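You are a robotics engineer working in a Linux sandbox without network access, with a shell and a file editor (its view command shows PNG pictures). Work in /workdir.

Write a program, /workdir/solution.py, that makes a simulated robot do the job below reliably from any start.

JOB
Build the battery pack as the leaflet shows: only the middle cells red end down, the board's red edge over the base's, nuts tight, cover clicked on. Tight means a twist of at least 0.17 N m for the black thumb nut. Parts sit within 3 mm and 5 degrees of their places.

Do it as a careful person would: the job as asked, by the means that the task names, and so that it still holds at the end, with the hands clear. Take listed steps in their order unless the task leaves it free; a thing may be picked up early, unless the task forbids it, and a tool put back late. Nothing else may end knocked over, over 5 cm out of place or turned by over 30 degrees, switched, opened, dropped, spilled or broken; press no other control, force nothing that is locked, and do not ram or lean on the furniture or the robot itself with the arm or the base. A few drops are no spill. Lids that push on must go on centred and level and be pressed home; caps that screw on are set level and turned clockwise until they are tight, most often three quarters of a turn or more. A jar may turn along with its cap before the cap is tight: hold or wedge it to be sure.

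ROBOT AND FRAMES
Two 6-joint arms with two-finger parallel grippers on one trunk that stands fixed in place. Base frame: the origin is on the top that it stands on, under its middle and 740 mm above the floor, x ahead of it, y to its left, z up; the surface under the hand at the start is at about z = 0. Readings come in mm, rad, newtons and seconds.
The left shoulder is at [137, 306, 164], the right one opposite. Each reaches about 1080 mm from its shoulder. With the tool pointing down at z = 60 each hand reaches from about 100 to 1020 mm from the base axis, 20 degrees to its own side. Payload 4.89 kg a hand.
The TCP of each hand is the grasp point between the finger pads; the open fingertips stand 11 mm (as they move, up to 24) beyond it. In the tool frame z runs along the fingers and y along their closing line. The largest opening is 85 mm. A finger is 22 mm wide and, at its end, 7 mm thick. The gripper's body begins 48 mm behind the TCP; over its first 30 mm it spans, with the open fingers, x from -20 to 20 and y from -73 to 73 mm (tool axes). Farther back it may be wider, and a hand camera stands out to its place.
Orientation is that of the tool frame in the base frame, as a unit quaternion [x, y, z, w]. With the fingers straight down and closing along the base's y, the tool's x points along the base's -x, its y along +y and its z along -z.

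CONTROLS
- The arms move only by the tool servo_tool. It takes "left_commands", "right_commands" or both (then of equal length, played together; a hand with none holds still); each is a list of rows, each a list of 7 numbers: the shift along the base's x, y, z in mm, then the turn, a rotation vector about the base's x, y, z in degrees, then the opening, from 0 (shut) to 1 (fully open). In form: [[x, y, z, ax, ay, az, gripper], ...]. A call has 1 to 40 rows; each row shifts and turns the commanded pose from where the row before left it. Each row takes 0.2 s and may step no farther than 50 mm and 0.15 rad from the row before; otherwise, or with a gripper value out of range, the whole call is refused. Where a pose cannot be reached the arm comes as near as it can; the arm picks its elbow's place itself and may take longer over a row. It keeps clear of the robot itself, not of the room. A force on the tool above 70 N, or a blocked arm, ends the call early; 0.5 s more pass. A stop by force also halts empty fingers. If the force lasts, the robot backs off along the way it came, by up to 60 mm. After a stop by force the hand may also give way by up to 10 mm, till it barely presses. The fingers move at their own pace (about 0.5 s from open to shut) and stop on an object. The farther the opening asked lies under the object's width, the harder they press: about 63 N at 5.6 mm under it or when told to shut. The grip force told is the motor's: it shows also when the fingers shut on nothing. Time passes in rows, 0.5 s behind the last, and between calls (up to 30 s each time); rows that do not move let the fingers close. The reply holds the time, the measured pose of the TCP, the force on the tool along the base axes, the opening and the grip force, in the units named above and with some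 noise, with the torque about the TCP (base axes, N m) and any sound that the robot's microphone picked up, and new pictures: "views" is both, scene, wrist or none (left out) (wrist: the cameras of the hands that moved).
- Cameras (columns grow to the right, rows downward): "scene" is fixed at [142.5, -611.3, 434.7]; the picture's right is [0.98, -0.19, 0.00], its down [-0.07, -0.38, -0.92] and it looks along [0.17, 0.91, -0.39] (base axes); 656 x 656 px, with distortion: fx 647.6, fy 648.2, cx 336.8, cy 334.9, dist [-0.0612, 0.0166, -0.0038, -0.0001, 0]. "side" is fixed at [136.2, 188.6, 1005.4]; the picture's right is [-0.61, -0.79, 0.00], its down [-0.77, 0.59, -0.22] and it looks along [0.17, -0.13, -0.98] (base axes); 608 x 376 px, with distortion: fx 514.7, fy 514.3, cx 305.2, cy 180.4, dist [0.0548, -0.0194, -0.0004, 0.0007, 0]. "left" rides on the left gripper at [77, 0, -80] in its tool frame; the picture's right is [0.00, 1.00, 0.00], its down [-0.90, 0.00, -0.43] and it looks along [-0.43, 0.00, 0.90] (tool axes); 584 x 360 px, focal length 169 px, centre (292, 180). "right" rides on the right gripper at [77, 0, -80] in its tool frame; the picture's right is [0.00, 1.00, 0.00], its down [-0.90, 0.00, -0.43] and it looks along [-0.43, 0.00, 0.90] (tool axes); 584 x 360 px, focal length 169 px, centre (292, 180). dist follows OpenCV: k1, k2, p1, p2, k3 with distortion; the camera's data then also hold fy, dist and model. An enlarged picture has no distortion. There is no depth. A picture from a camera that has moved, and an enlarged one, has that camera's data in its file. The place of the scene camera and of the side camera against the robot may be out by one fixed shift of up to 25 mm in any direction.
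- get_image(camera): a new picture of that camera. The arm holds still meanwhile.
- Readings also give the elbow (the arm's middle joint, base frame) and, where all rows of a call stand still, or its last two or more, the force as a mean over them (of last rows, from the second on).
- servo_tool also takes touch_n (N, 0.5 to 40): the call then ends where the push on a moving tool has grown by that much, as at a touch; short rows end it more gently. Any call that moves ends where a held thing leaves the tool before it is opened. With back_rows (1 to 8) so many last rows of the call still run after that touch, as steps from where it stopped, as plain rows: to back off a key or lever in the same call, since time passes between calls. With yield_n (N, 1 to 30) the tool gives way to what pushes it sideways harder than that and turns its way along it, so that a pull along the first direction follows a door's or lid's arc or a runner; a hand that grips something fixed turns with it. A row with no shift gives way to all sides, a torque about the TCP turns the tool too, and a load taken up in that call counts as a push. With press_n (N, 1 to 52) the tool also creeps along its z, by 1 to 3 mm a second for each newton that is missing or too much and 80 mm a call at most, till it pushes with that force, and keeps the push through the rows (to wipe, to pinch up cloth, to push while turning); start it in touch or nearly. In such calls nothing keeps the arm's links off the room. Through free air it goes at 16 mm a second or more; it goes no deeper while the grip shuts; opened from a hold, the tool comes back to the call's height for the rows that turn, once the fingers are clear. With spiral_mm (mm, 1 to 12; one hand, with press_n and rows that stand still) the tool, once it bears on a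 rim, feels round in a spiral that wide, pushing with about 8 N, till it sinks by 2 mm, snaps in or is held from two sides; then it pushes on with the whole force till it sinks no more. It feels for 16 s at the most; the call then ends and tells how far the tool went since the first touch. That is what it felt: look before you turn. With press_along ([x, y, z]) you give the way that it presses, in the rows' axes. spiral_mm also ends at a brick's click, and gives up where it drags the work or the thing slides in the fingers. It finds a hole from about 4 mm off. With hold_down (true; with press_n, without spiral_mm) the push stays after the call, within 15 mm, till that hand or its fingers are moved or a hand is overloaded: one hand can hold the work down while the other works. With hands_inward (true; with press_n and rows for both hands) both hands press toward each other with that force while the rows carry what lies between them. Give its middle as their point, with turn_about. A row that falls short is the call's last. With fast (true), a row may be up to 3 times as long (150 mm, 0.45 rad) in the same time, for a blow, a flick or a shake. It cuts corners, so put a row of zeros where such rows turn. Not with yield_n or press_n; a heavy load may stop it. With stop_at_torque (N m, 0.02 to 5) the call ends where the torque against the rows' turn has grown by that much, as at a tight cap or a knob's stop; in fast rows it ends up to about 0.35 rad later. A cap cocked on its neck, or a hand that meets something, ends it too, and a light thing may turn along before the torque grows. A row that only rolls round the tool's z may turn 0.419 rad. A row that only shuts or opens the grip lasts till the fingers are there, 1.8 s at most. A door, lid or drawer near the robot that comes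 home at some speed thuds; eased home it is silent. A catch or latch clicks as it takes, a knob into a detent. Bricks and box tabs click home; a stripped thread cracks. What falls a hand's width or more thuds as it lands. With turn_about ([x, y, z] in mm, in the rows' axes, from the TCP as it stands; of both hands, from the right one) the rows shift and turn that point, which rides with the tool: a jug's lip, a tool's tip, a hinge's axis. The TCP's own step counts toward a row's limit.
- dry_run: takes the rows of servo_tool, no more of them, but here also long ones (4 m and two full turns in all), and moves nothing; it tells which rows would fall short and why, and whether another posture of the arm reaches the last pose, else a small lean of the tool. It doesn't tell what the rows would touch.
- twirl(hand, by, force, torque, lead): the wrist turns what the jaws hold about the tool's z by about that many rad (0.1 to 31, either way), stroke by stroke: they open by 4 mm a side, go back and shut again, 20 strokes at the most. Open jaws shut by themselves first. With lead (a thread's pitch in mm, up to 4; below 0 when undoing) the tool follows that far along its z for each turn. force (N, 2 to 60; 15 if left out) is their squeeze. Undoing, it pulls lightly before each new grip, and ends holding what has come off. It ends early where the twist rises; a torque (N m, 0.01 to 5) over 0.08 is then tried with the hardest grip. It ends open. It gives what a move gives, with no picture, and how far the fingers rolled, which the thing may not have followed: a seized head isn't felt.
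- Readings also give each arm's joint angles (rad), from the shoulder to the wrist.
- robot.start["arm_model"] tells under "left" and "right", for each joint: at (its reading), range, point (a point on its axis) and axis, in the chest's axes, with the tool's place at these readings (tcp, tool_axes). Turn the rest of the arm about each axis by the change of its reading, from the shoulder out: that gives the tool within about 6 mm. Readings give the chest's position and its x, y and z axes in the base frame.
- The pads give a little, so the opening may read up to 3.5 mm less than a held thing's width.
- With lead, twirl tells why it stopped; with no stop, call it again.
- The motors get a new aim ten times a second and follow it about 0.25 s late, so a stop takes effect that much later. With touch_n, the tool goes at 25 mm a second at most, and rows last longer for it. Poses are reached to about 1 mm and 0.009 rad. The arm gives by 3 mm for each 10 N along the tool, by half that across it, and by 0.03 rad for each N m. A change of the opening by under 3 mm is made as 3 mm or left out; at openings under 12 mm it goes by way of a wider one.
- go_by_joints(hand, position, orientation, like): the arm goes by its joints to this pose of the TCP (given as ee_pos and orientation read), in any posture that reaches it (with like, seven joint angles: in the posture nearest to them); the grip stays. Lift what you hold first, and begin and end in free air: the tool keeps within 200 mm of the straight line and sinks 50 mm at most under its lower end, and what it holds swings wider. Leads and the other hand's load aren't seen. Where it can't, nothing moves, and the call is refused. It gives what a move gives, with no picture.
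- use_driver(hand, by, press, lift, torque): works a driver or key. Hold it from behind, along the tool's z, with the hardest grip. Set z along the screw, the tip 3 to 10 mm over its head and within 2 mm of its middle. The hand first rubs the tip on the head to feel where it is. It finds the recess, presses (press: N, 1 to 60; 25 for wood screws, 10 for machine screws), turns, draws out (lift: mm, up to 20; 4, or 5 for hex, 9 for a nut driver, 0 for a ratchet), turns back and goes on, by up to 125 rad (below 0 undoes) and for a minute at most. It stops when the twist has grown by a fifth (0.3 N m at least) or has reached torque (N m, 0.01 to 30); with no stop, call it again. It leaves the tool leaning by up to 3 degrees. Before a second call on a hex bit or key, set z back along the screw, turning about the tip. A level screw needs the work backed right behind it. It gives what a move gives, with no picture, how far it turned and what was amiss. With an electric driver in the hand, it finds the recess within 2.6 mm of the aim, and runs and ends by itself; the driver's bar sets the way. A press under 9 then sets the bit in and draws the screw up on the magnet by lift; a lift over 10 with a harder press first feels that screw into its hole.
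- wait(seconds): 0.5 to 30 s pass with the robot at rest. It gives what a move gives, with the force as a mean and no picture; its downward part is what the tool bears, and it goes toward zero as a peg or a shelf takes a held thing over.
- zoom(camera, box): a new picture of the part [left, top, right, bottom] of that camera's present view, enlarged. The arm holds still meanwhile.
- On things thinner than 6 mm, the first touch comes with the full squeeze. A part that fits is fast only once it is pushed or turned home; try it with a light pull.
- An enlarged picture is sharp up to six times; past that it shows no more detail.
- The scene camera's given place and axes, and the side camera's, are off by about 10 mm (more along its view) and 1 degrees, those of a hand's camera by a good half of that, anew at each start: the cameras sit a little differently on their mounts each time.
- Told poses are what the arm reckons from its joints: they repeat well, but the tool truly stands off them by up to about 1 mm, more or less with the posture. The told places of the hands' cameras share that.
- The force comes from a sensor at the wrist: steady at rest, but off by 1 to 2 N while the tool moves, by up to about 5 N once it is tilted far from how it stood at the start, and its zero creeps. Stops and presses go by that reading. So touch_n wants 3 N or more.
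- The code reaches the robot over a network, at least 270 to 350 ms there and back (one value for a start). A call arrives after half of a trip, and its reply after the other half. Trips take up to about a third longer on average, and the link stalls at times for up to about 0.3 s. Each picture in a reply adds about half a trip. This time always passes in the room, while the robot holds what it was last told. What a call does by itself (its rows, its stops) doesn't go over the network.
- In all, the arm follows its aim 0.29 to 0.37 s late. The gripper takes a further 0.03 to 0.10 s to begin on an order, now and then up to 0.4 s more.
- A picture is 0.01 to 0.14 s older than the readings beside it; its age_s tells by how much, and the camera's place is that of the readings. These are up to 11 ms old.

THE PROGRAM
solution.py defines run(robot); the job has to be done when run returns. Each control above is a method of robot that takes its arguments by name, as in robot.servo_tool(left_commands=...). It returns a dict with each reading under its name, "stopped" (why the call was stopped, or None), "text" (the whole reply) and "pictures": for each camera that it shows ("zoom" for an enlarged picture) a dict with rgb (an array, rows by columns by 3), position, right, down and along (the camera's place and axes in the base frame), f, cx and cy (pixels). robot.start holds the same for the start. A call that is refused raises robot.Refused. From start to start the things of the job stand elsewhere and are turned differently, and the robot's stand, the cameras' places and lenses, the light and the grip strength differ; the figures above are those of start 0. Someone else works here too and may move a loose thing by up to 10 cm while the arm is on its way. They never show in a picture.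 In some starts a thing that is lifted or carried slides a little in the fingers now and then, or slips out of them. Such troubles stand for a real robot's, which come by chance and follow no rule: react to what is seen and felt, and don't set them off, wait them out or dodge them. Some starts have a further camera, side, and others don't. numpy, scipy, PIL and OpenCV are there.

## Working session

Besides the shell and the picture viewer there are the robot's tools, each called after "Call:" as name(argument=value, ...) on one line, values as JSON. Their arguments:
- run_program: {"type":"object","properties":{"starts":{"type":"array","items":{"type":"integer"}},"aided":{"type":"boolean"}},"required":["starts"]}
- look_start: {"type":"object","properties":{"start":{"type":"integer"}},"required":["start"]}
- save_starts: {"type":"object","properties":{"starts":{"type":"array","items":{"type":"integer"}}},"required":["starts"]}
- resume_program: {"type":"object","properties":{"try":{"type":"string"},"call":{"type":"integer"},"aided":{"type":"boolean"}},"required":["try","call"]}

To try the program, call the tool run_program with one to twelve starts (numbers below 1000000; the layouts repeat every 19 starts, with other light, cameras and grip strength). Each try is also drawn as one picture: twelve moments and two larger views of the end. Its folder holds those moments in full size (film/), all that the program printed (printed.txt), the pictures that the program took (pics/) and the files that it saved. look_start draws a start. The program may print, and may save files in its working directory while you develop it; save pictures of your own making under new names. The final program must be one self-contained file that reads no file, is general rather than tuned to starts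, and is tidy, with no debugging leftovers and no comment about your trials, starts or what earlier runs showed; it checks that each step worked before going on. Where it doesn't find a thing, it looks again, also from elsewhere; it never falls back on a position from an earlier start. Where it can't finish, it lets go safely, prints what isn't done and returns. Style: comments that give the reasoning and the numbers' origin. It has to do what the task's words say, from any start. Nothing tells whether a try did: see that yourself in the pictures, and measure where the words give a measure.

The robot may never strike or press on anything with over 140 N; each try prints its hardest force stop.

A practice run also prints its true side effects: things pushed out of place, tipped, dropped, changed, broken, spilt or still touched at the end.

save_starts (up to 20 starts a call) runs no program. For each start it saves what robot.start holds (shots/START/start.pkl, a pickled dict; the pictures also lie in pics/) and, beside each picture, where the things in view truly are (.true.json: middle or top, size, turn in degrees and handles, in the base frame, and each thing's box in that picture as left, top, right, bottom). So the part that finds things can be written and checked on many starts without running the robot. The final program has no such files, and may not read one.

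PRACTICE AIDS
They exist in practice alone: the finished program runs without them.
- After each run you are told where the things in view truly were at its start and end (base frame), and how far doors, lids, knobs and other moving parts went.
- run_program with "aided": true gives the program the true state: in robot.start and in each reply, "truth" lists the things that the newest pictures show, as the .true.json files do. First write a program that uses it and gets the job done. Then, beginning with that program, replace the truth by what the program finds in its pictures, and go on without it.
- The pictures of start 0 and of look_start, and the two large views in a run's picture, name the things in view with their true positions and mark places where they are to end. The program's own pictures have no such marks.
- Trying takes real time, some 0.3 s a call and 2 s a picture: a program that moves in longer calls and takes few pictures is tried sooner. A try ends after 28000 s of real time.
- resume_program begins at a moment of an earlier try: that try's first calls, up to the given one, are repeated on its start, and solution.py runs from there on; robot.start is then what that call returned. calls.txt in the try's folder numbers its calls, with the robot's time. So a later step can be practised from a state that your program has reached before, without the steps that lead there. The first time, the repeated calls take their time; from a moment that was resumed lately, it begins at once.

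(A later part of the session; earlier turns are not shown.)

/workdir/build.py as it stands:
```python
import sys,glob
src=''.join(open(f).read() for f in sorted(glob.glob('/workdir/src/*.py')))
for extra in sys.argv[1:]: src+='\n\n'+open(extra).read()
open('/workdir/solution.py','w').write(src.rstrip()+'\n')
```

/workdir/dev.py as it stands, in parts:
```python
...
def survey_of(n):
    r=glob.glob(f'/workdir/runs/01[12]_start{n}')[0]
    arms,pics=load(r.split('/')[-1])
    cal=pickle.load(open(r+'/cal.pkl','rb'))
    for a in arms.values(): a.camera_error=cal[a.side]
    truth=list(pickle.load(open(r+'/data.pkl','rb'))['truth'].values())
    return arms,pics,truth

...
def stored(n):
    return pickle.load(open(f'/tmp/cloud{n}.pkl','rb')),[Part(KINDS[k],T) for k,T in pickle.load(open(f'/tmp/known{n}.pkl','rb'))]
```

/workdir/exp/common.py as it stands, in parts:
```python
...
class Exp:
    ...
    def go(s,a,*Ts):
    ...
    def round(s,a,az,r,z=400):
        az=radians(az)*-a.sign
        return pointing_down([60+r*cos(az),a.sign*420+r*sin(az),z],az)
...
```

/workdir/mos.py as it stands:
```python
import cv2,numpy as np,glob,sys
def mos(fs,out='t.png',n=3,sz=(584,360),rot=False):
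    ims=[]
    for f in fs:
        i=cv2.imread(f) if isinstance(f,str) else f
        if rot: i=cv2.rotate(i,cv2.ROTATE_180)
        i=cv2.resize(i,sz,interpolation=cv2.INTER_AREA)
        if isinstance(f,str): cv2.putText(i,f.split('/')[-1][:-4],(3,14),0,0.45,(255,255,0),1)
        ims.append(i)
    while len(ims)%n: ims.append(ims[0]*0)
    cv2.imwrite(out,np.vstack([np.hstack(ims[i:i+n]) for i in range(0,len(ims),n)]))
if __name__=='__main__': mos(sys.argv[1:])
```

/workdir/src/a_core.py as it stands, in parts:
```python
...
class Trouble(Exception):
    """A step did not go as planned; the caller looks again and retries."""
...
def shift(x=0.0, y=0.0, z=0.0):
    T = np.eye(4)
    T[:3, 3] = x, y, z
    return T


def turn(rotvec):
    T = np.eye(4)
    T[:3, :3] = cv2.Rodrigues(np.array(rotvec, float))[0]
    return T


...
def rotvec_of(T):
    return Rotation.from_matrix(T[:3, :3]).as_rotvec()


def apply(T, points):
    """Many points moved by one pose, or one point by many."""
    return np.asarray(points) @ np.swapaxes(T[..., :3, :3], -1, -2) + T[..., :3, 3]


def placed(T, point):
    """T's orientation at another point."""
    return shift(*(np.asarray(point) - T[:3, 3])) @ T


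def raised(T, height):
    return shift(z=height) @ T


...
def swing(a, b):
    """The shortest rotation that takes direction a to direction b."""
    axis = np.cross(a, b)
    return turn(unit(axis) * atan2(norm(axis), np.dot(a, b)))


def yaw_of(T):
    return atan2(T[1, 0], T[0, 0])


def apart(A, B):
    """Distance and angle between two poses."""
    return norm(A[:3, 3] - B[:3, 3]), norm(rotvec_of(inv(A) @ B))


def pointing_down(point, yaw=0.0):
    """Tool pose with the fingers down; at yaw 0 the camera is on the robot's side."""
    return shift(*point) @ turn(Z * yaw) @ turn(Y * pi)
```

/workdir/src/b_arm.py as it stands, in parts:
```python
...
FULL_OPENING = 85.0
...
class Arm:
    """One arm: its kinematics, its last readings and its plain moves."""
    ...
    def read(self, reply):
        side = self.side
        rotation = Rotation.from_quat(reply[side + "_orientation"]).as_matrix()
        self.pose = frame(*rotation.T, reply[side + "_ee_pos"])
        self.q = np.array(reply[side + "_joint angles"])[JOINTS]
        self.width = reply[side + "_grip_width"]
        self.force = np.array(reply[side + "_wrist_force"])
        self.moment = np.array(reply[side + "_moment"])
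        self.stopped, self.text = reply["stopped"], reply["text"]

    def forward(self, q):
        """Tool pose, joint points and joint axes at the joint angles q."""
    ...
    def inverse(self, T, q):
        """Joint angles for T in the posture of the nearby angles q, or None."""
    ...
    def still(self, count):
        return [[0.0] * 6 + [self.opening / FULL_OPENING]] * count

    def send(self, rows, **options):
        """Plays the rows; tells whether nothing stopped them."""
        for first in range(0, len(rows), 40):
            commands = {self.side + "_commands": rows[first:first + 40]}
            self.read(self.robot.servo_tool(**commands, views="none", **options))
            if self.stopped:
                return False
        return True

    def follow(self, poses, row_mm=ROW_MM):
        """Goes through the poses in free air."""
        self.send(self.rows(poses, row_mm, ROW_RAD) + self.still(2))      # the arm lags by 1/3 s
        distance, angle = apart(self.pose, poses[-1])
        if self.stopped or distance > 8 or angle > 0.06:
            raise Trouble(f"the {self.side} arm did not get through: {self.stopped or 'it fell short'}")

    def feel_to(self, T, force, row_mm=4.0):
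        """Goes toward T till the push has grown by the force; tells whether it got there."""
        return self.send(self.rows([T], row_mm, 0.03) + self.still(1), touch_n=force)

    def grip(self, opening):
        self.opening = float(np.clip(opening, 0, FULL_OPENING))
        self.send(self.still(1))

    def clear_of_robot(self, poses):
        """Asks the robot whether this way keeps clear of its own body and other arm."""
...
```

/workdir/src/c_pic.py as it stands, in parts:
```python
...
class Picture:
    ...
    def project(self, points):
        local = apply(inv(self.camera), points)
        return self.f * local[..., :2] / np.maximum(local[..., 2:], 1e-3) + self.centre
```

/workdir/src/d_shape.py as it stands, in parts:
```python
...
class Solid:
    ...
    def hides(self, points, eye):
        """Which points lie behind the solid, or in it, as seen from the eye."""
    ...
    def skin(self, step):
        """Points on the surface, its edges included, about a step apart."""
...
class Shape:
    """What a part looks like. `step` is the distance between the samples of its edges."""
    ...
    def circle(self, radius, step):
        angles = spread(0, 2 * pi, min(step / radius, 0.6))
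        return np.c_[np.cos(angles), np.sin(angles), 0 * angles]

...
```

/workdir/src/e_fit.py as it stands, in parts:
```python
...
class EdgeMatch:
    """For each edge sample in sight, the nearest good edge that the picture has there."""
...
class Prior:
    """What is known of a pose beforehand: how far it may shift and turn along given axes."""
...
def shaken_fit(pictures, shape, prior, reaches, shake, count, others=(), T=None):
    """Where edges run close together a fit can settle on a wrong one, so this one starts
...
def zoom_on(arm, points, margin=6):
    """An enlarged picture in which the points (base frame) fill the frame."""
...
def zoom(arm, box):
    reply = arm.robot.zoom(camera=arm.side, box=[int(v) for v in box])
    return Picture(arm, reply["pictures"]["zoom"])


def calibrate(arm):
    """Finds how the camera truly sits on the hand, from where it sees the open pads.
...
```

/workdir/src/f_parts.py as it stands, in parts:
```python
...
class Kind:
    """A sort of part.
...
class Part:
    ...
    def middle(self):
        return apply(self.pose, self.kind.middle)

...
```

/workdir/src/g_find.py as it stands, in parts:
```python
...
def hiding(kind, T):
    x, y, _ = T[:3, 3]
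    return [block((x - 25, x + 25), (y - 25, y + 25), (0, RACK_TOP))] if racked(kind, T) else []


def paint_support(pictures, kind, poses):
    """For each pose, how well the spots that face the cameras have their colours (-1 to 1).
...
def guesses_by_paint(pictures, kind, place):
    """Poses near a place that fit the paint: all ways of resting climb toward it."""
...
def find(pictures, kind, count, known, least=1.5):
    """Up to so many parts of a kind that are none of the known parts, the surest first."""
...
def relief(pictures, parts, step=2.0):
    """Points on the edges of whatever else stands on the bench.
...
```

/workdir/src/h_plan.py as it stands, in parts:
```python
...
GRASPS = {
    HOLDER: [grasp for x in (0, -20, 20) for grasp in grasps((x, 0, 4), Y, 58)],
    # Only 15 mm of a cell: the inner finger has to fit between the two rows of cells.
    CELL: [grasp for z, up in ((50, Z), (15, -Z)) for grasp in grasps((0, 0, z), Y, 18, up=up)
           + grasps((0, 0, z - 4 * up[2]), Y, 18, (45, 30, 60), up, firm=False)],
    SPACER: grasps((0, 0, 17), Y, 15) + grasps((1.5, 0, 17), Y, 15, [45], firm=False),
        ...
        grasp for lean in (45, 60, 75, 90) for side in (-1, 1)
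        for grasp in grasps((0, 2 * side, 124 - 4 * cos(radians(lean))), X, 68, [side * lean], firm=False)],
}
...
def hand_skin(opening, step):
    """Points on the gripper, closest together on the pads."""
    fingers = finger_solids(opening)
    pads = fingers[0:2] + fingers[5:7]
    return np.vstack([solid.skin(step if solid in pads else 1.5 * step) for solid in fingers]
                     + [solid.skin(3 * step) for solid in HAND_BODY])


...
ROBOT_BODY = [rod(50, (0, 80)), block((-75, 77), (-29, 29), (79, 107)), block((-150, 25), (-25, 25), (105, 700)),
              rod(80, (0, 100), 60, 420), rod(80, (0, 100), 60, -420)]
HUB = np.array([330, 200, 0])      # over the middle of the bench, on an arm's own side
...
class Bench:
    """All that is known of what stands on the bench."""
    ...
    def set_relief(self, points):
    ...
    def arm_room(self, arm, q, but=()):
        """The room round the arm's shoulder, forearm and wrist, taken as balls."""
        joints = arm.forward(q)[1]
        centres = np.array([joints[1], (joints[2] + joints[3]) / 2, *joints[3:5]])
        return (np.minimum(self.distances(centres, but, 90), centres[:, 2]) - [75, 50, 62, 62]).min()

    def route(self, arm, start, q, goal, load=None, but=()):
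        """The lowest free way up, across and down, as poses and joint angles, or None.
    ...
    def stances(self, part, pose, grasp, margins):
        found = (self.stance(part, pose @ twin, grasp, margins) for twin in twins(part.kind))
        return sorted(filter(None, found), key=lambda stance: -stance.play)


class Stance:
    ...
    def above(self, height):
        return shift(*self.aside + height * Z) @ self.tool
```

```bash
cd /workdir && sed -i 's/grasps((0, 2 \* side, 124 - 4 \* cos(radians(lean))), X, 68, \[side \* lean\], firm=False)\],/grasps((0, side * (90 - lean) \/ 15, 117 + lean \/ 10), X, 68, [side * lean], firm=False)],/' src/h_plan.py && cat > src/i_work.py <<'E'
# ---------------------------------------------------------------------------------------
# Moving about, looking and picking up
# ---------------------------------------------------------------------------------------

# Where each hand stops to look over the bench, at a height that clears the leaflets.
SURVEY = {"left": [(450, 460), (450, 330), (450, 190), (320, 210), (320, 380)],
          "right": [(450, 50), (450, -100), (450, -250), (450, -380), (310, -290), (310, -130), (310, 40),
                    (170, 240), (170, 90), (170, -50), (170, -200)]}
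SURVEY_HEIGHT = 270
SURVEY_BOX = [110, 0, 475, 225]      # the part of the picture that the open fingers leave free
HOVER = 55
PICK_MARGINS, RELEASE_MARGINS = (20, 12, 7), (10, 6, 3.5)


class Worker:
    """Works with one arm at a time; the other waits upright over its foot."""

    def __init__(self, robot):
        self.robot, self.bench = robot, Bench()
        self.arms = [Arm(robot, "right"), Arm(robot, "left")]
        self.arm, self.parked = None, []
        self.held, self.in_hand, self.held_width = None, None, 0

    # -- Moving

    def hub(self, arm, yaw=0.0):
        return pointing_down(HUB * [1, arm.sign, 1] + 420 * Z, yaw)

    def glide(self, arm, *corners):
        """Goes straight from corner to corner, where nothing stands; tells whether it could."""
        poses, q = [arm.pose], arm.q
        for corner in corners:
            line = arm.line(poses[-1], q, corner)
            if line is None:
                return False
            poses, q = poses + [T for T, _ in line], line[-1][1]
        if not arm.clear_of_robot(poses[1:]):
            return False
        arm.follow(poses[1:])
        return True

    def park(self, arm):
        up = raised(arm.pose, max(0, 330 - arm.pose[2, 3]))
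        upright = swing(arm.pose[:3, 2], -Z) @ arm.pose
        for yaw in (yaw_of(upright) + pi, 0):
            hub = self.hub(arm, yaw)
            rest = arm.forward(np.r_[np.radians([50, 0, 25, 25, 90]), np.clip(arm.q[5], -2.5, 2.5)])[0]
            if self.glide(arm, up, hub, rest):
                self.parked.append(arm)
                return
        raise Trouble(f"the {arm.side} arm can't make way")

    def use(self, arm):
        for other in self.arms:
            if other is not arm and other not in self.parked:
                self.park(other)
        if arm in self.parked:
            if not self.glide(arm, self.hub(arm)):
                raise Trouble(f"the {arm.side} arm can't get to work")
            self.parked.remove(arm)
        self.arm = arm

    def load(self):
        return None if self.held is None else apply(self.in_hand, self.held.kind.skin[::3])

    def travel(self, goal):
        """Takes the hand to a pose by a free way; tells whether there was one."""
        arm = self.arm
        way = self.bench.route(arm, arm.pose, arm.q, goal, self.load(), [self.held])
        if way is None or not arm.clear_of_robot([T for T, _ in way]):
            return False
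        arm.follow([T for T, _ in way])
        self.check_hold()
        return True

    def settle(self, T):
        """Comes down to T in short steps. The arm heeds errors of less than a millimetre
        only while it moves, so each step makes up for the one before."""
        for height in (6, 3, 0):
            self.arm.follow([raised(T, height)], 15)

    # -- Looking

    def survey(self):
        """Pictures of the whole bench, from two sides."""
        pictures = []
        for arm in self.arms[::-1]:
            self.use(arm)
            self.glide(arm, raised(arm.pose, max(0, SURVEY_HEIGHT - arm.pose[2, 3])))
            arm.grip(FULL_OPENING)
            stops = SURVEY[arm.side]
            for yaw, some in ((0, stops), (radians(-150) * arm.sign, stops[::-1])):
                for x, y in some:
                    if self.glide(arm, pointing_down([x, y, SURVEY_HEIGHT], yaw)):
                        pictures.append(zoom(arm, SURVEY_BOX))
        return pictures

    def around(self, part):
        """The solids that may hide some of a part."""
        near = [other for other in self.bench.parts if other is not part and norm(other.middle - part.middle) < 200]
        return [solid for other in near for solid in other.solids] + hiding(part.kind, part.pose) + ROBOT_BODY

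    def sight(self, part):
        """Takes a close look at a part that lies on the bench, and corrects its pose.
        Tells whether it is still about where it was."""
        kind, others = part.kind, self.around(part)
        picture = zoom_on(self.arm, part.skin, 12)
        reach = np.clip(kind.radius / 15, 1.5, 3)
        best = (0, None)
        guesses = [part.pose]
        if kind in (MODULE, FUSE):      # from afar their pins hardly show
            guesses += guesses_by_paint([picture], kind, apply(part.pose, kind.blot))
        for guess in guesses:
            prior = Prior(guess, [5, 5, 0.5], [0.5, 0.5, 5]) if kind is not BOARD else Prior(guess, [5, 5, 1], [2, 2, 5])
            T, share = shaken_fit([picture], kind.shape, prior, (reach, 0.6 * reach, 0.7, 0.4),
                                  [reach, reach, 0, 0, 0, 0.03], 5, others)
            best = max(best, (share, T), key=lambda pair: pair[0])
        share, T = best
        paint = paint_support([picture], kind, T[None])[0] if share else 0
        note("sight", kind.name, share, paint, part.pose, T, picture, kind)
        if share < 0.5 or paint < 0.25:
            return False
        part.pose = T
        return True

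    def sight_in_hand(self):
        """Finds how the held part sits between the pads, which let it slide only in their plane."""
        part, tool = self.held, self.arm.pose
        part.pose = tool @ self.in_hand
        picture = zoom_on(self.arm, part.skin, 12)
        prior = Prior(part.pose, [1, 0.3, 1], [0.3, 1.5, 0.3], tool)
        twists = np.r_[tool[:3, 0] + tool[:3, 2], 0.03 * tool[:3, 1]]
        T, share = shaken_fit([picture], part.kind.shape, prior, (2, 1, 0.6, 0.4), abs(twists), 5)
        note("in hand", part.kind.name, share, 0, part.pose, T, picture, part.kind, tool)
        if share > 0.5:
            self.in_hand, part.pose = inv(tool) @ T, T

    def check_hold(self):
        if self.held is not None:
            if self.arm.width < self.held_width - 4:
                raise Trouble(f"the {self.held.kind.name} has slipped out")
            self.held.pose = self.arm.pose @ self.in_hand

    # -- Picking up

    def reaches(self, arm, stance):
        """The joint angles with which an arm takes a stance, or None."""
        hub = self.hub(arm)
        q = arm.inverse(hub, np.array([radians(45), 0, 1.6, 1.5, pi / 2, 0.7 * -arm.sign]))
        for T in (raised(stance.above(0), 200), stance.tool):
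            line = q is not None and arm.line(hub, q, T)
            if not line:
                return None
            hub, q = line[-1]
        return q

    def pick_up(self, part, stance):
        """Takes a part that the hand hovers over, and lifts it."""
        arm, width = self.arm, stance.grasp.width
        arm.grip(stance.opening)
        height = max(12, part.skin[:, 2].max() + 8 - apply(stance.tool, hand_skin(stance.opening, 7))[:, 2].min())
        if not arm.feel_to(stance.above(min(height, HOVER)), 8, 5):
            raise Trouble(f"the hand met something over the {part.kind.name}")
        for T in [stance.above(3), stance.above(0)] * (norm(stance.aside) > 0) + [raised(stance.tool, 3), stance.tool]:
            if not arm.feel_to(T, 6, 3):
                raise Trouble(f"the fingers met something at the {part.kind.name}")
        arm.grip(width - 9)
        arm.send(arm.still(2))
        if not width - 4.5 < arm.width < width + 2:
            raise Trouble(f"the fingers shut to {arm.width:.1f} mm on the {part.kind.name}")
        # The pads centre and square the part; the rest is as it was seen.
        planned, seen = inv(stance.grasp.T), inv(arm.pose) @ part.pose
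        centred = shift(y=-apply(seen, stance.grasp.T[:3, 3])[1]) @ seen
        self.in_hand = placed(planned, centred[:3, 3])
        self.held, self.held_width = part, arm.width
        note("gripped", part.kind.name, arm.width, 0, planned, seen)
        arm.follow([shift(*stance.aside + 4 * Z) @ arm.pose], 4)
        arm.follow([stance.above(HOVER)], 15)
        self.check_hold()

    def let_go(self, opening):
        """Opens the fingers and draws them up."""
        arm = self.arm
        self.held.pose, self.held = arm.pose @ self.in_hand, None
        arm.grip(opening)
        arm.follow([raised(arm.pose, HOVER)], 10)


E
cat > src/j_job.py <<'E'
# ---------------------------------------------------------------------------------------
# The job
# ---------------------------------------------------------------------------------------

class Step:
    """A part of the leaflet: its pose in the pack, how far over it the part first engages,
    and the force that takes it home."""

    def __init__(self, kind, place, entry, push):
        self.kind, self.place, self.entry, self.push = kind, place, entry, push


STEPS = [Step(HOLDER, shift(z=13), STUD_TOP - 13, 15),
         *(Step(CELL, shift(x, y, 13) if x else shift(x, y, 78) @ turn(Y * pi), 18, 30) for x, y in CELL_PLACES),
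         *(Step(SPACER, shift(x, 0, 31), STUD_TOP - 31, 15) for x in STUDS),
         Step(HOLDER, shift(z=60), STUD_TOP - 60, 25),
         Step(BOARD, shift(z=78), STUD_TOP - 78, 10),
         *(Step(NUT, shift(x, 0, 79.6), STUD_TOP - 79.6, 5) for x in STUDS),
         Step(FUSE, shift(16, 0, 91), PIN_LENGTH, 40),
         Step(MODULE, shift(-16, 0, 91), PIN_LENGTH, 40),
         Step(COVER, shift(z=6), 100, 40)]


def pack_kind(steps):
    """What the pack looks like after some steps."""
    shape = Shape().add(BASE.shape, np.eye(4))
    for step in steps:
        shape.add(step.kind.shape, step.place)
    spots, normals = shape.spots.transpose(1, 0, 2)
    shows = np.ones(len(spots), bool)
    for solid in shape.solids:
        shows &= ~solid.hides(spots + normals, spots + 1000 * (normals + 1.5 * Z))
    shape.spots, shape.colours = shape.spots[shows], shape.colours[shows]
    broad = [step.kind for step in steps if step.kind in (HOLDER, BOARD, COVER)]
    return Kind("pack", shape, [BASE, *broad][-1].paints, [UPRIGHT], 1)


class Builder(Worker):

    def __init__(self, robot):
        super().__init__(robot)
        self.pack, self.done = None, []

    def take_stock(self):
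        for arm in self.arms:
            note("calibrated", arm.side, calibrate(arm))
        pictures = self.survey()
        for kind, count in NEEDED.items():
            self.bench.parts += find(pictures, kind, count, self.bench.parts)
        self.bench.set_relief(relief(pictures, self.bench.parts))
        self.pack = next(part for part in self.bench.parts if part.kind is BASE)

    def transfers(self, part, step):
        """Ways to take a part straight to its seat: (merit, stance there, stance here)."""
        ways = []
        for number, grasp in enumerate(GRASPS[part.kind]):
            picks = self.bench.stances(part, part.pose, grasp, PICK_MARGINS) if grasp.firm else []
            puts = self.bench.stances(part, self.pack.pose @ step.place, grasp, RELEASE_MARGINS) if picks else []
            for pick, put in itertools.product(picks, puts):
                if grasp.lean and pick.tool[2, 0] < 0:
                    continue
                turning = apart(self.arm.pose, pick.tool)[1] + apart(pick.tool, put.tool)[1]
                ways.append((min(pick.play, 6) + min(put.play, 3) - 0.3 * turning - 0.5 * (number // 2), part, pick, put))
        return ways

    def choose(self, ways, step):
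        """Brings a hand over the part of the best way that an arm can go."""
        ways.sort(key=lambda way: -way[0])
        for arm in sorted(self.arms, key=lambda arm: arm is not self.arm):
            reached, tries = {}, 0
            for _, part, pick, put in ways:
                for stance in (pick, put):
                    if stance not in reached:
                        q = self.reaches(arm, stance)
                        reached[stance] = q is not None and self.bench.arm_room(arm, q, [part]) > 3
                if not (reached[pick] and reached[put]):
                    continue
                self.use(arm)
                arm.opening = pick.opening
                there = self.bench.route(arm, arm.pose, arm.q, pick.above(HOVER))
                down = there and arm.line(*there[-1], pick.tool)
                on = down and self.bench.route(arm, *there[-1], put.above(step.entry + 20),
                                               apply(inv(pick.grasp.T), part.kind.skin[::3]), [part])
                seat = on and arm.line(*on[-1], put.tool)
                why = (bool(there), bool(down), bool(on), bool(seat))
                if seat and arm.clear_of_robot([T for T, _ in there + down]):
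                    if arm.clear_of_robot([T for T, _ in there + on + seat]):
                        arm.follow([T for T, _ in there])
                        note("chosen", part.kind.name, arm.side, pick.grasp.lean, pick.opening, round(pick.play, 1), put.opening, round(put.play, 1))
                        return part, pick, put
                note("rejected", arm.side, why)
                tries += 1
                if tries > 12:
                    break
        return None

    def fetch(self, step):
        loose = [part for part in self.bench.parts if part.kind is step.kind]
        choice = self.choose([way for part in loose for way in self.transfers(part, step)], step)
        if choice is None:
            raise Trouble(f"no way to take a {step.kind.name} to the pack")
        part, pick, put = choice
        before = part.pose
        if not self.sight(part):
            raise Trouble(f"the {part.kind.name} is not where it was")
        if apart(before, part.pose)[1] > 0.3:
            return self.fetch(step)
        pick.pose = part.pose @ inv(before) @ pick.pose
        part.pose = pick.pose
        self.pick_up(part, pick)
        return put

    def view_pack(self, step, put):
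        """Carries the part over its seat, and on the way looks at the pack."""
        wide = step.kind in (HOLDER, BOARD, COVER)
        place = inv(self.pack.pose) @ put.pose
        clear = max(step.entry, self.pack.skin[:, 2].max() - apply(put.pose, step.kind.skin)[:, 2].min()) + 15
        over = put.above(clear)
        views = [over @ shift(x=-125 if step.kind is COVER else -95), over @ shift(y=120), over @ shift(y=-120)]
        for view in views if wide else [over]:
            if self.travel(view) and self.sight(self.pack):
                break
        else:
            raise Trouble("the pack is not where it was")
        put.pose = self.pack.pose @ place
        if not self.travel(put.above(clear)):
            raise Trouble("no way to the pack")
        self.sight_in_hand()

    def insert(self, step, put):
        arm = self.arm
        home = put.pose @ inv(self.in_hand)

        def short():
            return arm.pose[2, 3] - home[2, 3]
        self.settle(raised(home, step.entry + 3))
        note("settled", step.kind.name, 0, 0, raised(home, step.entry + 3), arm.pose)
        if step.kind is NUT:
            arm.feel_to(raised(home, 2), 4, 0.7)
            note("nut on", short(), arm.force)
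            return
        entered = arm.feel_to(raised(home, step.entry - 4), 5, 1)
        note("entry", entered, short(), arm.force)
        if not entered:
            arm.send(arm.still(3), press_n=10, spiral_mm=4, press_along=[0, 0, -1])
            note("spiral", short(), arm.force, arm.text)
        if short() > 6:
            got = arm.feel_to(raised(arm.pose, 3 - short()), 8, 3)
            note("down", got, short(), arm.force)
        got = arm.feel_to(raised(arm.pose, -4 - short()), 6, 1)
        note("touch", got, short(), arm.force)
        arm.send(arm.still(5), press_n=step.push, press_along=[0, 0, -1])
        note("pressed", short(), arm.force, arm.text)

    def screw(self, step, put):
        arm = self.arm
        arm.grip(33)
        T = put.pose @ shift(z=92.4 - 79.6 - 8.5) @ put.grasp.T
        arm.follow([placed(arm.pose, [*arm.pose[:2, 3], T[2, 3]])], 2)
        for _ in range(5):
            arm.read(self.robot.twirl(hand=arm.side, by=31, force=20, torque=0.05, lead=0.01))
            note("twirl", arm.text)
            if "twist" in arm.text:
                break
        self.held.pose, self.held = put.pose, None
        arm.follow([raised(arm.pose, HOVER)], 10)

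    def add(self, step):
        put = self.fetch(step)
        part = self.held
        self.view_pack(step, put)
        self.insert(step, put)
        if step.kind is NUT:
            self.screw(step, put)
        else:
            self.let_go(put.opening)
        self.bench.parts.remove(part)
        self.done.append(step)
        self.pack.kind = pack_kind(self.done)
        self.sight(self.pack)


E
cat > src/k_run.py <<'E'
def run(robot):
    builder = Builder(robot)
    builder.take_stock()
    for step in STEPS:
        builder.add(step)
E
cat > exp/devrun.py <<'E'
# ---- development wrapper
import pickle, io, os, json, time, traceback
CFG = json.load(open('/workdir/cfg.json'))
LOG = open('log.txt', 'w'); NOTE = open('notes.txt', 'w')
np.set_printoptions(precision=2, suppress=True, linewidth=200)
class Spy:
    def __init__(s, robot): s.r = robot; s.n = 0; s.start = robot.start; s.Refused = robot.Refused; s.t = 0; s.pic = 0
    def __getattr__(s, name):
        f = getattr(s.r, name)
        def call(**k):
            s.n += 1
            a = {x: (f'{len(v)} rows sum {np.array(v)[:, :6].sum(0)} g{v[-1][6]*85:.1f}' if x.endswith('commands') else v) for x, v in k.items() if x != 'views'}
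            try: r = f(**k)
            except s.Refused as e: print(s.n, name, a, 'REFUSED', e, file=LOG, flush=True); raise
            s.t = r.get('time_s', s.t)
            side = k.get('hand') or ('left' if 'left_commands' in k else 'right')
            keep = [l for l in r['text'].split('\n') if not l.startswith(('left_', 'right_', 'chest', 'time_s')) or l.startswith(tuple(side + x for x in ('_ee_pos', '_wrist_f', '_moment', '_grip_w')))]
            print(s.n, f'{s.t:.0f}s', name, a, '=>', ' | '.join(keep) if name != 'zoom' else '', file=LOG, flush=True)
            return r
        return call
SPY = None
def note(*a):
    if len(a) >= 6 and isinstance(a[4], np.ndarray) and a[4].shape == (4, 4):
        A, B = a[4], a[5]; R = a[8][:3, :3] if len(a) > 8 else np.eye(3)
        s = f'{a[0]} {a[1]} {a[2]:.2f} {a[3]:.2f} at {B[:3,3].round(1)} d {(B[:3,3]-A[:3,3])@R} r {np.degrees(rotvec_of(B@inv(A)))@R}'
        if len(a) > 6:
            p = a[6]; im = p.rgb[..., ::-1].copy(); m = EdgeMatch(p, a[7].shape, B, 0.5)
            for u, f, o in zip(p.project(apply(B, m.local)), m.found, m.offsets):
                cv2.circle(im, tuple(int(v) for v in u * 8), 8, (0, 255, 0) if f and abs(o) < 1.2 else (255, 0, 255), -1, cv2.LINE_AA, 3)
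            name = f'n{SPY.n:04d}_{a[0].replace(" ","")}_{a[1]}'
            cv2.imwrite(name + '.jpg', im)
            if CFG.get('keep'): pickle.dump(dict(rgb=p.rgb, f=p.f, centre=p.centre, told=p.told, tool=p.tool, err=p.arm.camera_error, width=p.arm.width, before=A, after=B), open(name + '.pkl', 'wb'))
    else:
        s = ' '.join(f'{x:.2f}' if isinstance(x, float) else (' | '.join(l for l in x.split('\n') if not l.startswith(('left_', 'right_', 'chest', 'time_s'))) if isinstance(x, str) else str(x)) for x in a)
    print(SPY.n, f'{SPY.t:.0f}s', s, file=NOTE, flush=True)
def singles():
    d = {'kind' + k.name: k for k in NEEDED}; d.update({f'step{i}': s for i, s in enumerate(STEPS)})
    d.update({k: v for k, v in globals().items() if isinstance(v, type) and v.__module__ == Arm.__module__})
    d['robot'] = SPY
    return d
def save(b, name):
    ids = {id(v): k for k, v in singles().items()}
    class P(pickle.Pickler):
        def persistent_id(s, o): return ids.get(id(o))
    P(open(name + '.ckpt', 'wb')).dump((SPY.n, b)); print(SPY.n, 'CHECKPOINT', name, file=NOTE, flush=True)
def restore(path):
    d = singles()
    class U(pickle.Unpickler):
        def persistent_load(s, k): return d[k]
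    SPY.n, b = U(open(path, 'rb')).load(); return b
def run(robot):
    global SPY
    SPY = Spy(robot); t0 = time.time()
    try:
        if CFG.get('resume'): b = restore(CFG['resume'])
        else: b = Builder(SPY); b.take_stock(); save(b, 's00')
        if CFG.get('exec'): exec(open(CFG['exec']).read(), globals(), dict(b=b)); return
        for step in STEPS[len(b.done):CFG.get('until', 99)]:
            b.add(step); save(b, f's{len(b.done):02d}')
    except Exception: print(traceback.format_exc()[-700:])
    finally: print('calls', SPY.n, 'sim', round(SPY.t), 'wall', round(time.time() - t0))
E
echo '{"keep":1,"until":11}' > cfg.json
cat > /tmp/p1.py <<'E'
import sys;sys.path.insert(0,'/workdir')
from dev import *
import time
note=lambda *a:None
arms,pics,truth=survey_of(19)
for a in arms.values():
    hub=pointing_down(HUB * [1, a.sign, 1] + 420 * Z, 0)
    print(a.side,a.inverse(hub,a.q),a.inverse(hub, np.array([radians(45), 0, 1.6, 1.5, pi / 2, 0.7 * -a.sign])), a.q)
E
python /tmp/p1.py
```

```text
left [ 0.29 -0.38  1.68  1.3   1.57  0.29] [ 0.29 -0.38  1.68  1.3   1.57  0.29] [-0.64 -0.12  1.85  1.74  1.57 -0.63]
right [ 0.29 -0.38  1.68  1.31  1.57  0.29] [ 0.29 -0.38  1.68  1.3   1.57  0.29] [0.62 0.28 1.42 1.7  1.57 0.62]
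```

```bash
cd /workdir && sed -i 's/q = arm.inverse(hub, np.array(\[radians(45), 0, 1.6, 1.5, pi \/ 2, 0.7 \* -arm.sign\]))/q = arm.inverse(hub, arm.q_model)/' src/i_work.py && python build.py exp/devrun.py && cat > /tmp/p2.py <<'E'
import sys;sys.path.insert(0,'/workdir')
import dev
from dev import *
import time
dev.note=lambda *a:print(*a)
from scipy.sparse.csgraph import connected_components
for n in map(int,sys.argv[1:]):
    arms,pics,truth=survey_of(n);cl,kn=stored(n);del pics
    tree = KDTree(cl);_, c = connected_components(tree.sparse_distance_matrix(tree, 15, output_type="coo_matrix"));cl=cl[np.bincount(c)[c] > 25]
    b=Builder(arms['left'].robot);b.bench.parts=kn;t0=time.time();b.bench.set_relief(cl);b.pack=[p for p in kn if p.kind is BASE][0]
    b.arm=b.arms[0]
    def go(a,T): a.q=a.line(a.pose,a.q,T)[-1][1];a.pose=T
    for a in b.arms:
        a.clear_of_robot=lambda p:True
        a.follow=lambda poses,mm=0,a=a:[go(a,T) for T in poses]
        go(a,b.hub(a))
    b.use=lambda a:setattr(b,'arm',a)
    print('==',n%19,b.bench.columns.n,time.time()-t0)
    for step in STEPS:
        t0=time.time();loose=[p for p in b.bench.parts if p.kind is step.kind]
        ways=[w for p in loose for w in b.transfers(p,step)];t1=time.time()
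        ch=b.choose(ways,step)
        if ch is None: print('   NONE',step.kind.name,len(ways),[p.middle.round() for p in loose])
        b.bench.parts.remove(ch[1-1] if ch else loose[0]);b.done.append(step);b.pack.kind=pack_kind(b.done)
        if time.time()-t0>3: print('   slow',len(ways),f'{t1-t0:.1f} {time.time()-t1:.1f}')
E
OMP_NUM_THREADS=1 python /tmp/p2.py 19
```

```text
== 0 64465 0.13538312911987305
chosen holder right 0 78 11.5 68 5.7
chosen cell right 0 38 11.1 28 4.9
chosen cell right 0 38 11.5 28 4.9
chosen cell right 0 38 11.5 28 5.9
chosen cell right 0 38 11.5 21.5 1.9
chosen cell right 0 30 6.8 28 5.9
chosen cell right 0 38 11.5 21.5 1.9
chosen spacer right 0 35 11.5 25 3.3
chosen spacer right 0 35 11.5 25 3.3
chosen holder right 0 78 11.5 68 5.8
chosen board right 0 42 10.9 32 5.0
chosen nut right 0 45 11.5 35 5.9
   NONE nut 0 [array([478., 222.,   7.])]
chosen fuse right 55 39 9.0 29 3.3
   NONE module 1 [array([145., 109.,   7.])]
chosen cover left 0 34 11.5 24 6.5
```

Call:
run_program(starts=[0])

```text
start 0: the program ran to its end; ended at 177 s after 117 calls; force stops 0; side effects: none; picture: runs/013_start0/film.png
truly, at the start (base frame, mm): battery pack base middle [252.0, 118.0, 44.0], turned -84.0 degrees; cell holder middle [342.0, 246.0, 9.0], turned -176.0 degrees; cell holder middle [341.0, 380.0, 9.0], turned 83.0 degrees; teal cell middle [178.0, -38.0, 38.0], turned 82.0 degrees; teal cell middle [184.0, 3.0, 38.0], turned 152.0 degrees; teal cell middle [177.0, -157.0, 32.0], turned -12.0 degrees; teal cell middle [266.0, 12.0, 32.0], turned -156.0 degrees; teal cell middle [217.0, -86.0, 38.0], turned 2.0 degrees; teal cell middle [223.0, -45.0, 38.0], turned 72.0 degrees; blue spacer middle [238.0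, 287.0, 15.0], turned 85.0 degrees; blue spacer middle [306.0, -117.0, 15.0], turned 15.0 degrees; green contact board middle [452.0, -39.0, 16.0], turned 176.0 degrees; black thumb nut middle [418.0, 160.0, 8.0], turned 79.0 degrees; black thumb nut middle [478.0, 221.0, 8.0], turned -55.0 degrees; yellow blade fuse middle [346.0, -25.0, 3.0], turned -99.0 degrees; purple balance module middle [145.0, 109.0, 7.0], turned 10.0 degrees
truly, at the end (base frame, mm): battery pack base middle [252.0, 118.0, 44.0], turned -84.0 degrees; cell holder middle [342.0, 246.0, 9.0], turned -176.0 degrees; cell holder middle [341.0, 380.0, 9.0], turned 83.0 degrees; teal cell middle [178.0, -38.0, 38.0], turned 82.0 degrees; teal cell middle [184.0, 3.0, 38.0], turned 152.0 degrees; teal cell middle [177.0, -157.0, 32.0], turned -12.0 degrees; teal cell middle [266.0, 12.0, 32.0], turned -156.0 degrees; teal cell middle [217.0, -86.0, 38.0], turned 2.0 degrees; teal cell middle [223.0, -45.0, 38.0], turned 72.0 degrees; blue spacer middle [238.0, 287.0, 15.0], turned 85.0 degrees; blue spacer middle [306.0, -117.0, 15.0], turned 15.0 degrees; green contact board middle [452.0, -39.0, 16.0], turned 176.0 degrees; black thumb nut middle [418.0, 160.0, 8.0], turned 79.0 degrees; black thumb nut middle [478.0, 221.0, 8.0], turned -55.0 degrees; yellow blade fuse middle [346.0, -25.0, 3.0], turned -99.0 degrees; purple balance module middle [145.0, 109.0, 7.0], turned 10.0 degrees
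Traceback (most recent call last):
  File "solution.py", line 1758, in run
    b.add(step); save(b, f's{len(b.done):02d}')
    ~~~~~^^^^^^
  File "solution.py", line 1679, in add
    put = self.fetch(step)
  File "solution.py", line 1620, in fetch
    self.pick_up(part, pick)
    ~~~~~~~~~~~~^^^^^^^^^^^^
  File "solution.py", line 1486, in pick_up
    for T in [stance.above(3), stance.above(0)] * (norm(stance.aside) > 0) + [raised(stance.tool, 3), stance.tool]:
             ~~~~~~~~~~~~~~~~~~~~~~~~~~~~~~~~~~~^~~~~~~~~~~~~~~~~~~~~~~~~~
TypeError: can't multiply sequence by non-int of type 'numpy.bool'

calls 117 sim 177 wall 157
```

```bash
cd /workdir && cat runs/013_start0/notes.txt; python - <<'E'
p='src/i_work.py';s=open(p).read()
s=s.replace("""        for T in [stance.above(3), stance.above(0)] * (norm(stance.aside) > 0) + [raised(stance.tool, 3), stance.tool]:
""","""        for T in [stance.above(0)] * int(stance.aside.any()) + [raised(stance.tool, 3), stance.tool]:
""")
open(p,'w').write(s)
E
echo '{"keep":1,"until":12,"resume":"/workdir/runs/013_start0/s00.ckpt"}' > cfg.json; python build.py exp/devrun.py
```

```text
3 0s calibrated right 1.00
6 0s calibrated left 0.99
111 CHECKPOINT s00
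111 136s rejected right (False, False, False, False)
111 136s rejected right (False, False, False, False)
114 172s chosen holder right 0 78 7.40 68 5.70
115 172s sight holder 0.99 0.95 at [342.3 246.    0.3] d [0.19 0.21 0.65] r [ 0.3  -0.12  0.06]
```

Call:
resume_program(try="013_start0", call=111)

```text
start 0: the program ran to its end; ended at 240 s after 55 calls; force stops 0; side effects: none; picture: runs/014_start0/film.png
truly, at the start (base frame, mm): battery pack base middle [252.0, 118.0, 44.0], turned -84.0 degrees; cell holder middle [342.0, 246.0, 9.0], turned -176.0 degrees; cell holder middle [341.0, 380.0, 9.0], turned 83.0 degrees; teal cell middle [178.0, -38.0, 38.0], turned 82.0 degrees; teal cell middle [184.0, 3.0, 38.0], turned 152.0 degrees; teal cell middle [177.0, -157.0, 32.0], turned -12.0 degrees; teal cell middle [266.0, 12.0, 32.0], turned -156.0 degrees; teal cell middle [217.0, -86.0, 38.0], turned 2.0 degrees; teal cell middle [223.0, -45.0, 38.0], turned 72.0 degrees; blue spacer middle [238.0, 287.0, 15.0], turned 85.0 degrees; blue spacer middle [306.0, -117.0, 15.0], turned 15.0 degrees; green contact board middle [452.0, -39.0, 16.0], turned 176.0 degrees; black thumb nut middle [418.0, 160.0, 8.0], turned 79.0 degrees; black thumb nut middle [478.0, 221.0, 8.0], turned -55.0 degrees; yellow blade fuse middle [346.0, -25.0, 3.0], turned -99.0 degrees; purple balance module middle [145.0, 109.0, 7.0], turned 10.0 degrees
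truly, at the end (base frame, mm): battery pack base middle [253.0, 118.0, 44.0], turned -84.0 degrees; cell holder middle [253.0, 118.0, 23.0], turned 96.0 degrees; cell holder middle [341.0, 380.0, 9.0], turned 83.0 degrees; teal cell middle [178.0, -38.0, 38.0], turned 82.0 degrees; teal cell middle [184.0, 3.0, 38.0], turned 152.0 degrees; teal cell middle [177.0, -157.0, 32.0], turned -12.0 degrees; teal cell middle [266.0, 12.0, 32.0], turned -156.0 degrees; teal cell middle [217.0, -86.0, 38.0], turned 2.0 degrees; teal cell middle [233.0, 140.0, 46.0], turned 76.0 degrees; blue spacer middle [238.0, 287.0, 15.0], turned 85.0 degrees; blue spacer middle [306.0, -117.0, 15.0], turned 15.0 degrees; green contact board middle [452.0, -39.0, 16.0], turned 176.0 degrees; black thumb nut middle [418.0, 160.0, 8.0], turned 79.0 degrees; black thumb nut middle [478.0, 221.0, 8.0], turned -55.0 degrees; yellow blade fuse middle [346.0, -25.0, 3.0], turned -99.0 degrees; purple balance module middle [145.0, 109.0, 7.0], turned 10.0 degrees
Traceback (most recent call last):
  File "solution.py", line 1758, in run
    b.add(step); save(b, f's{len(b.done):02d}')
    ~~~~~^^^^^^
  File "solution.py", line 1686, in add
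    self.let_go(put.opening)
    ~~~~~~~~~~~^^^^^^^^^^^^^
  File "solution.py", line 1508, in let_go
    arm.follow([raised(arm.pose, HOVER)], 10)
    ~~~~~~~~~~^^^^^^^^^^^^^^^^^^^^^^^^^^^^^^^
  File "solution.py", line 219, in follow
    raise Trouble(f"the {self.side} arm did not get through: {self.stopped or 'it fell short'}")
<run_path>.Trouble: the right arm did not get through: it fell short

calls 166 sim 240 wall 111
```

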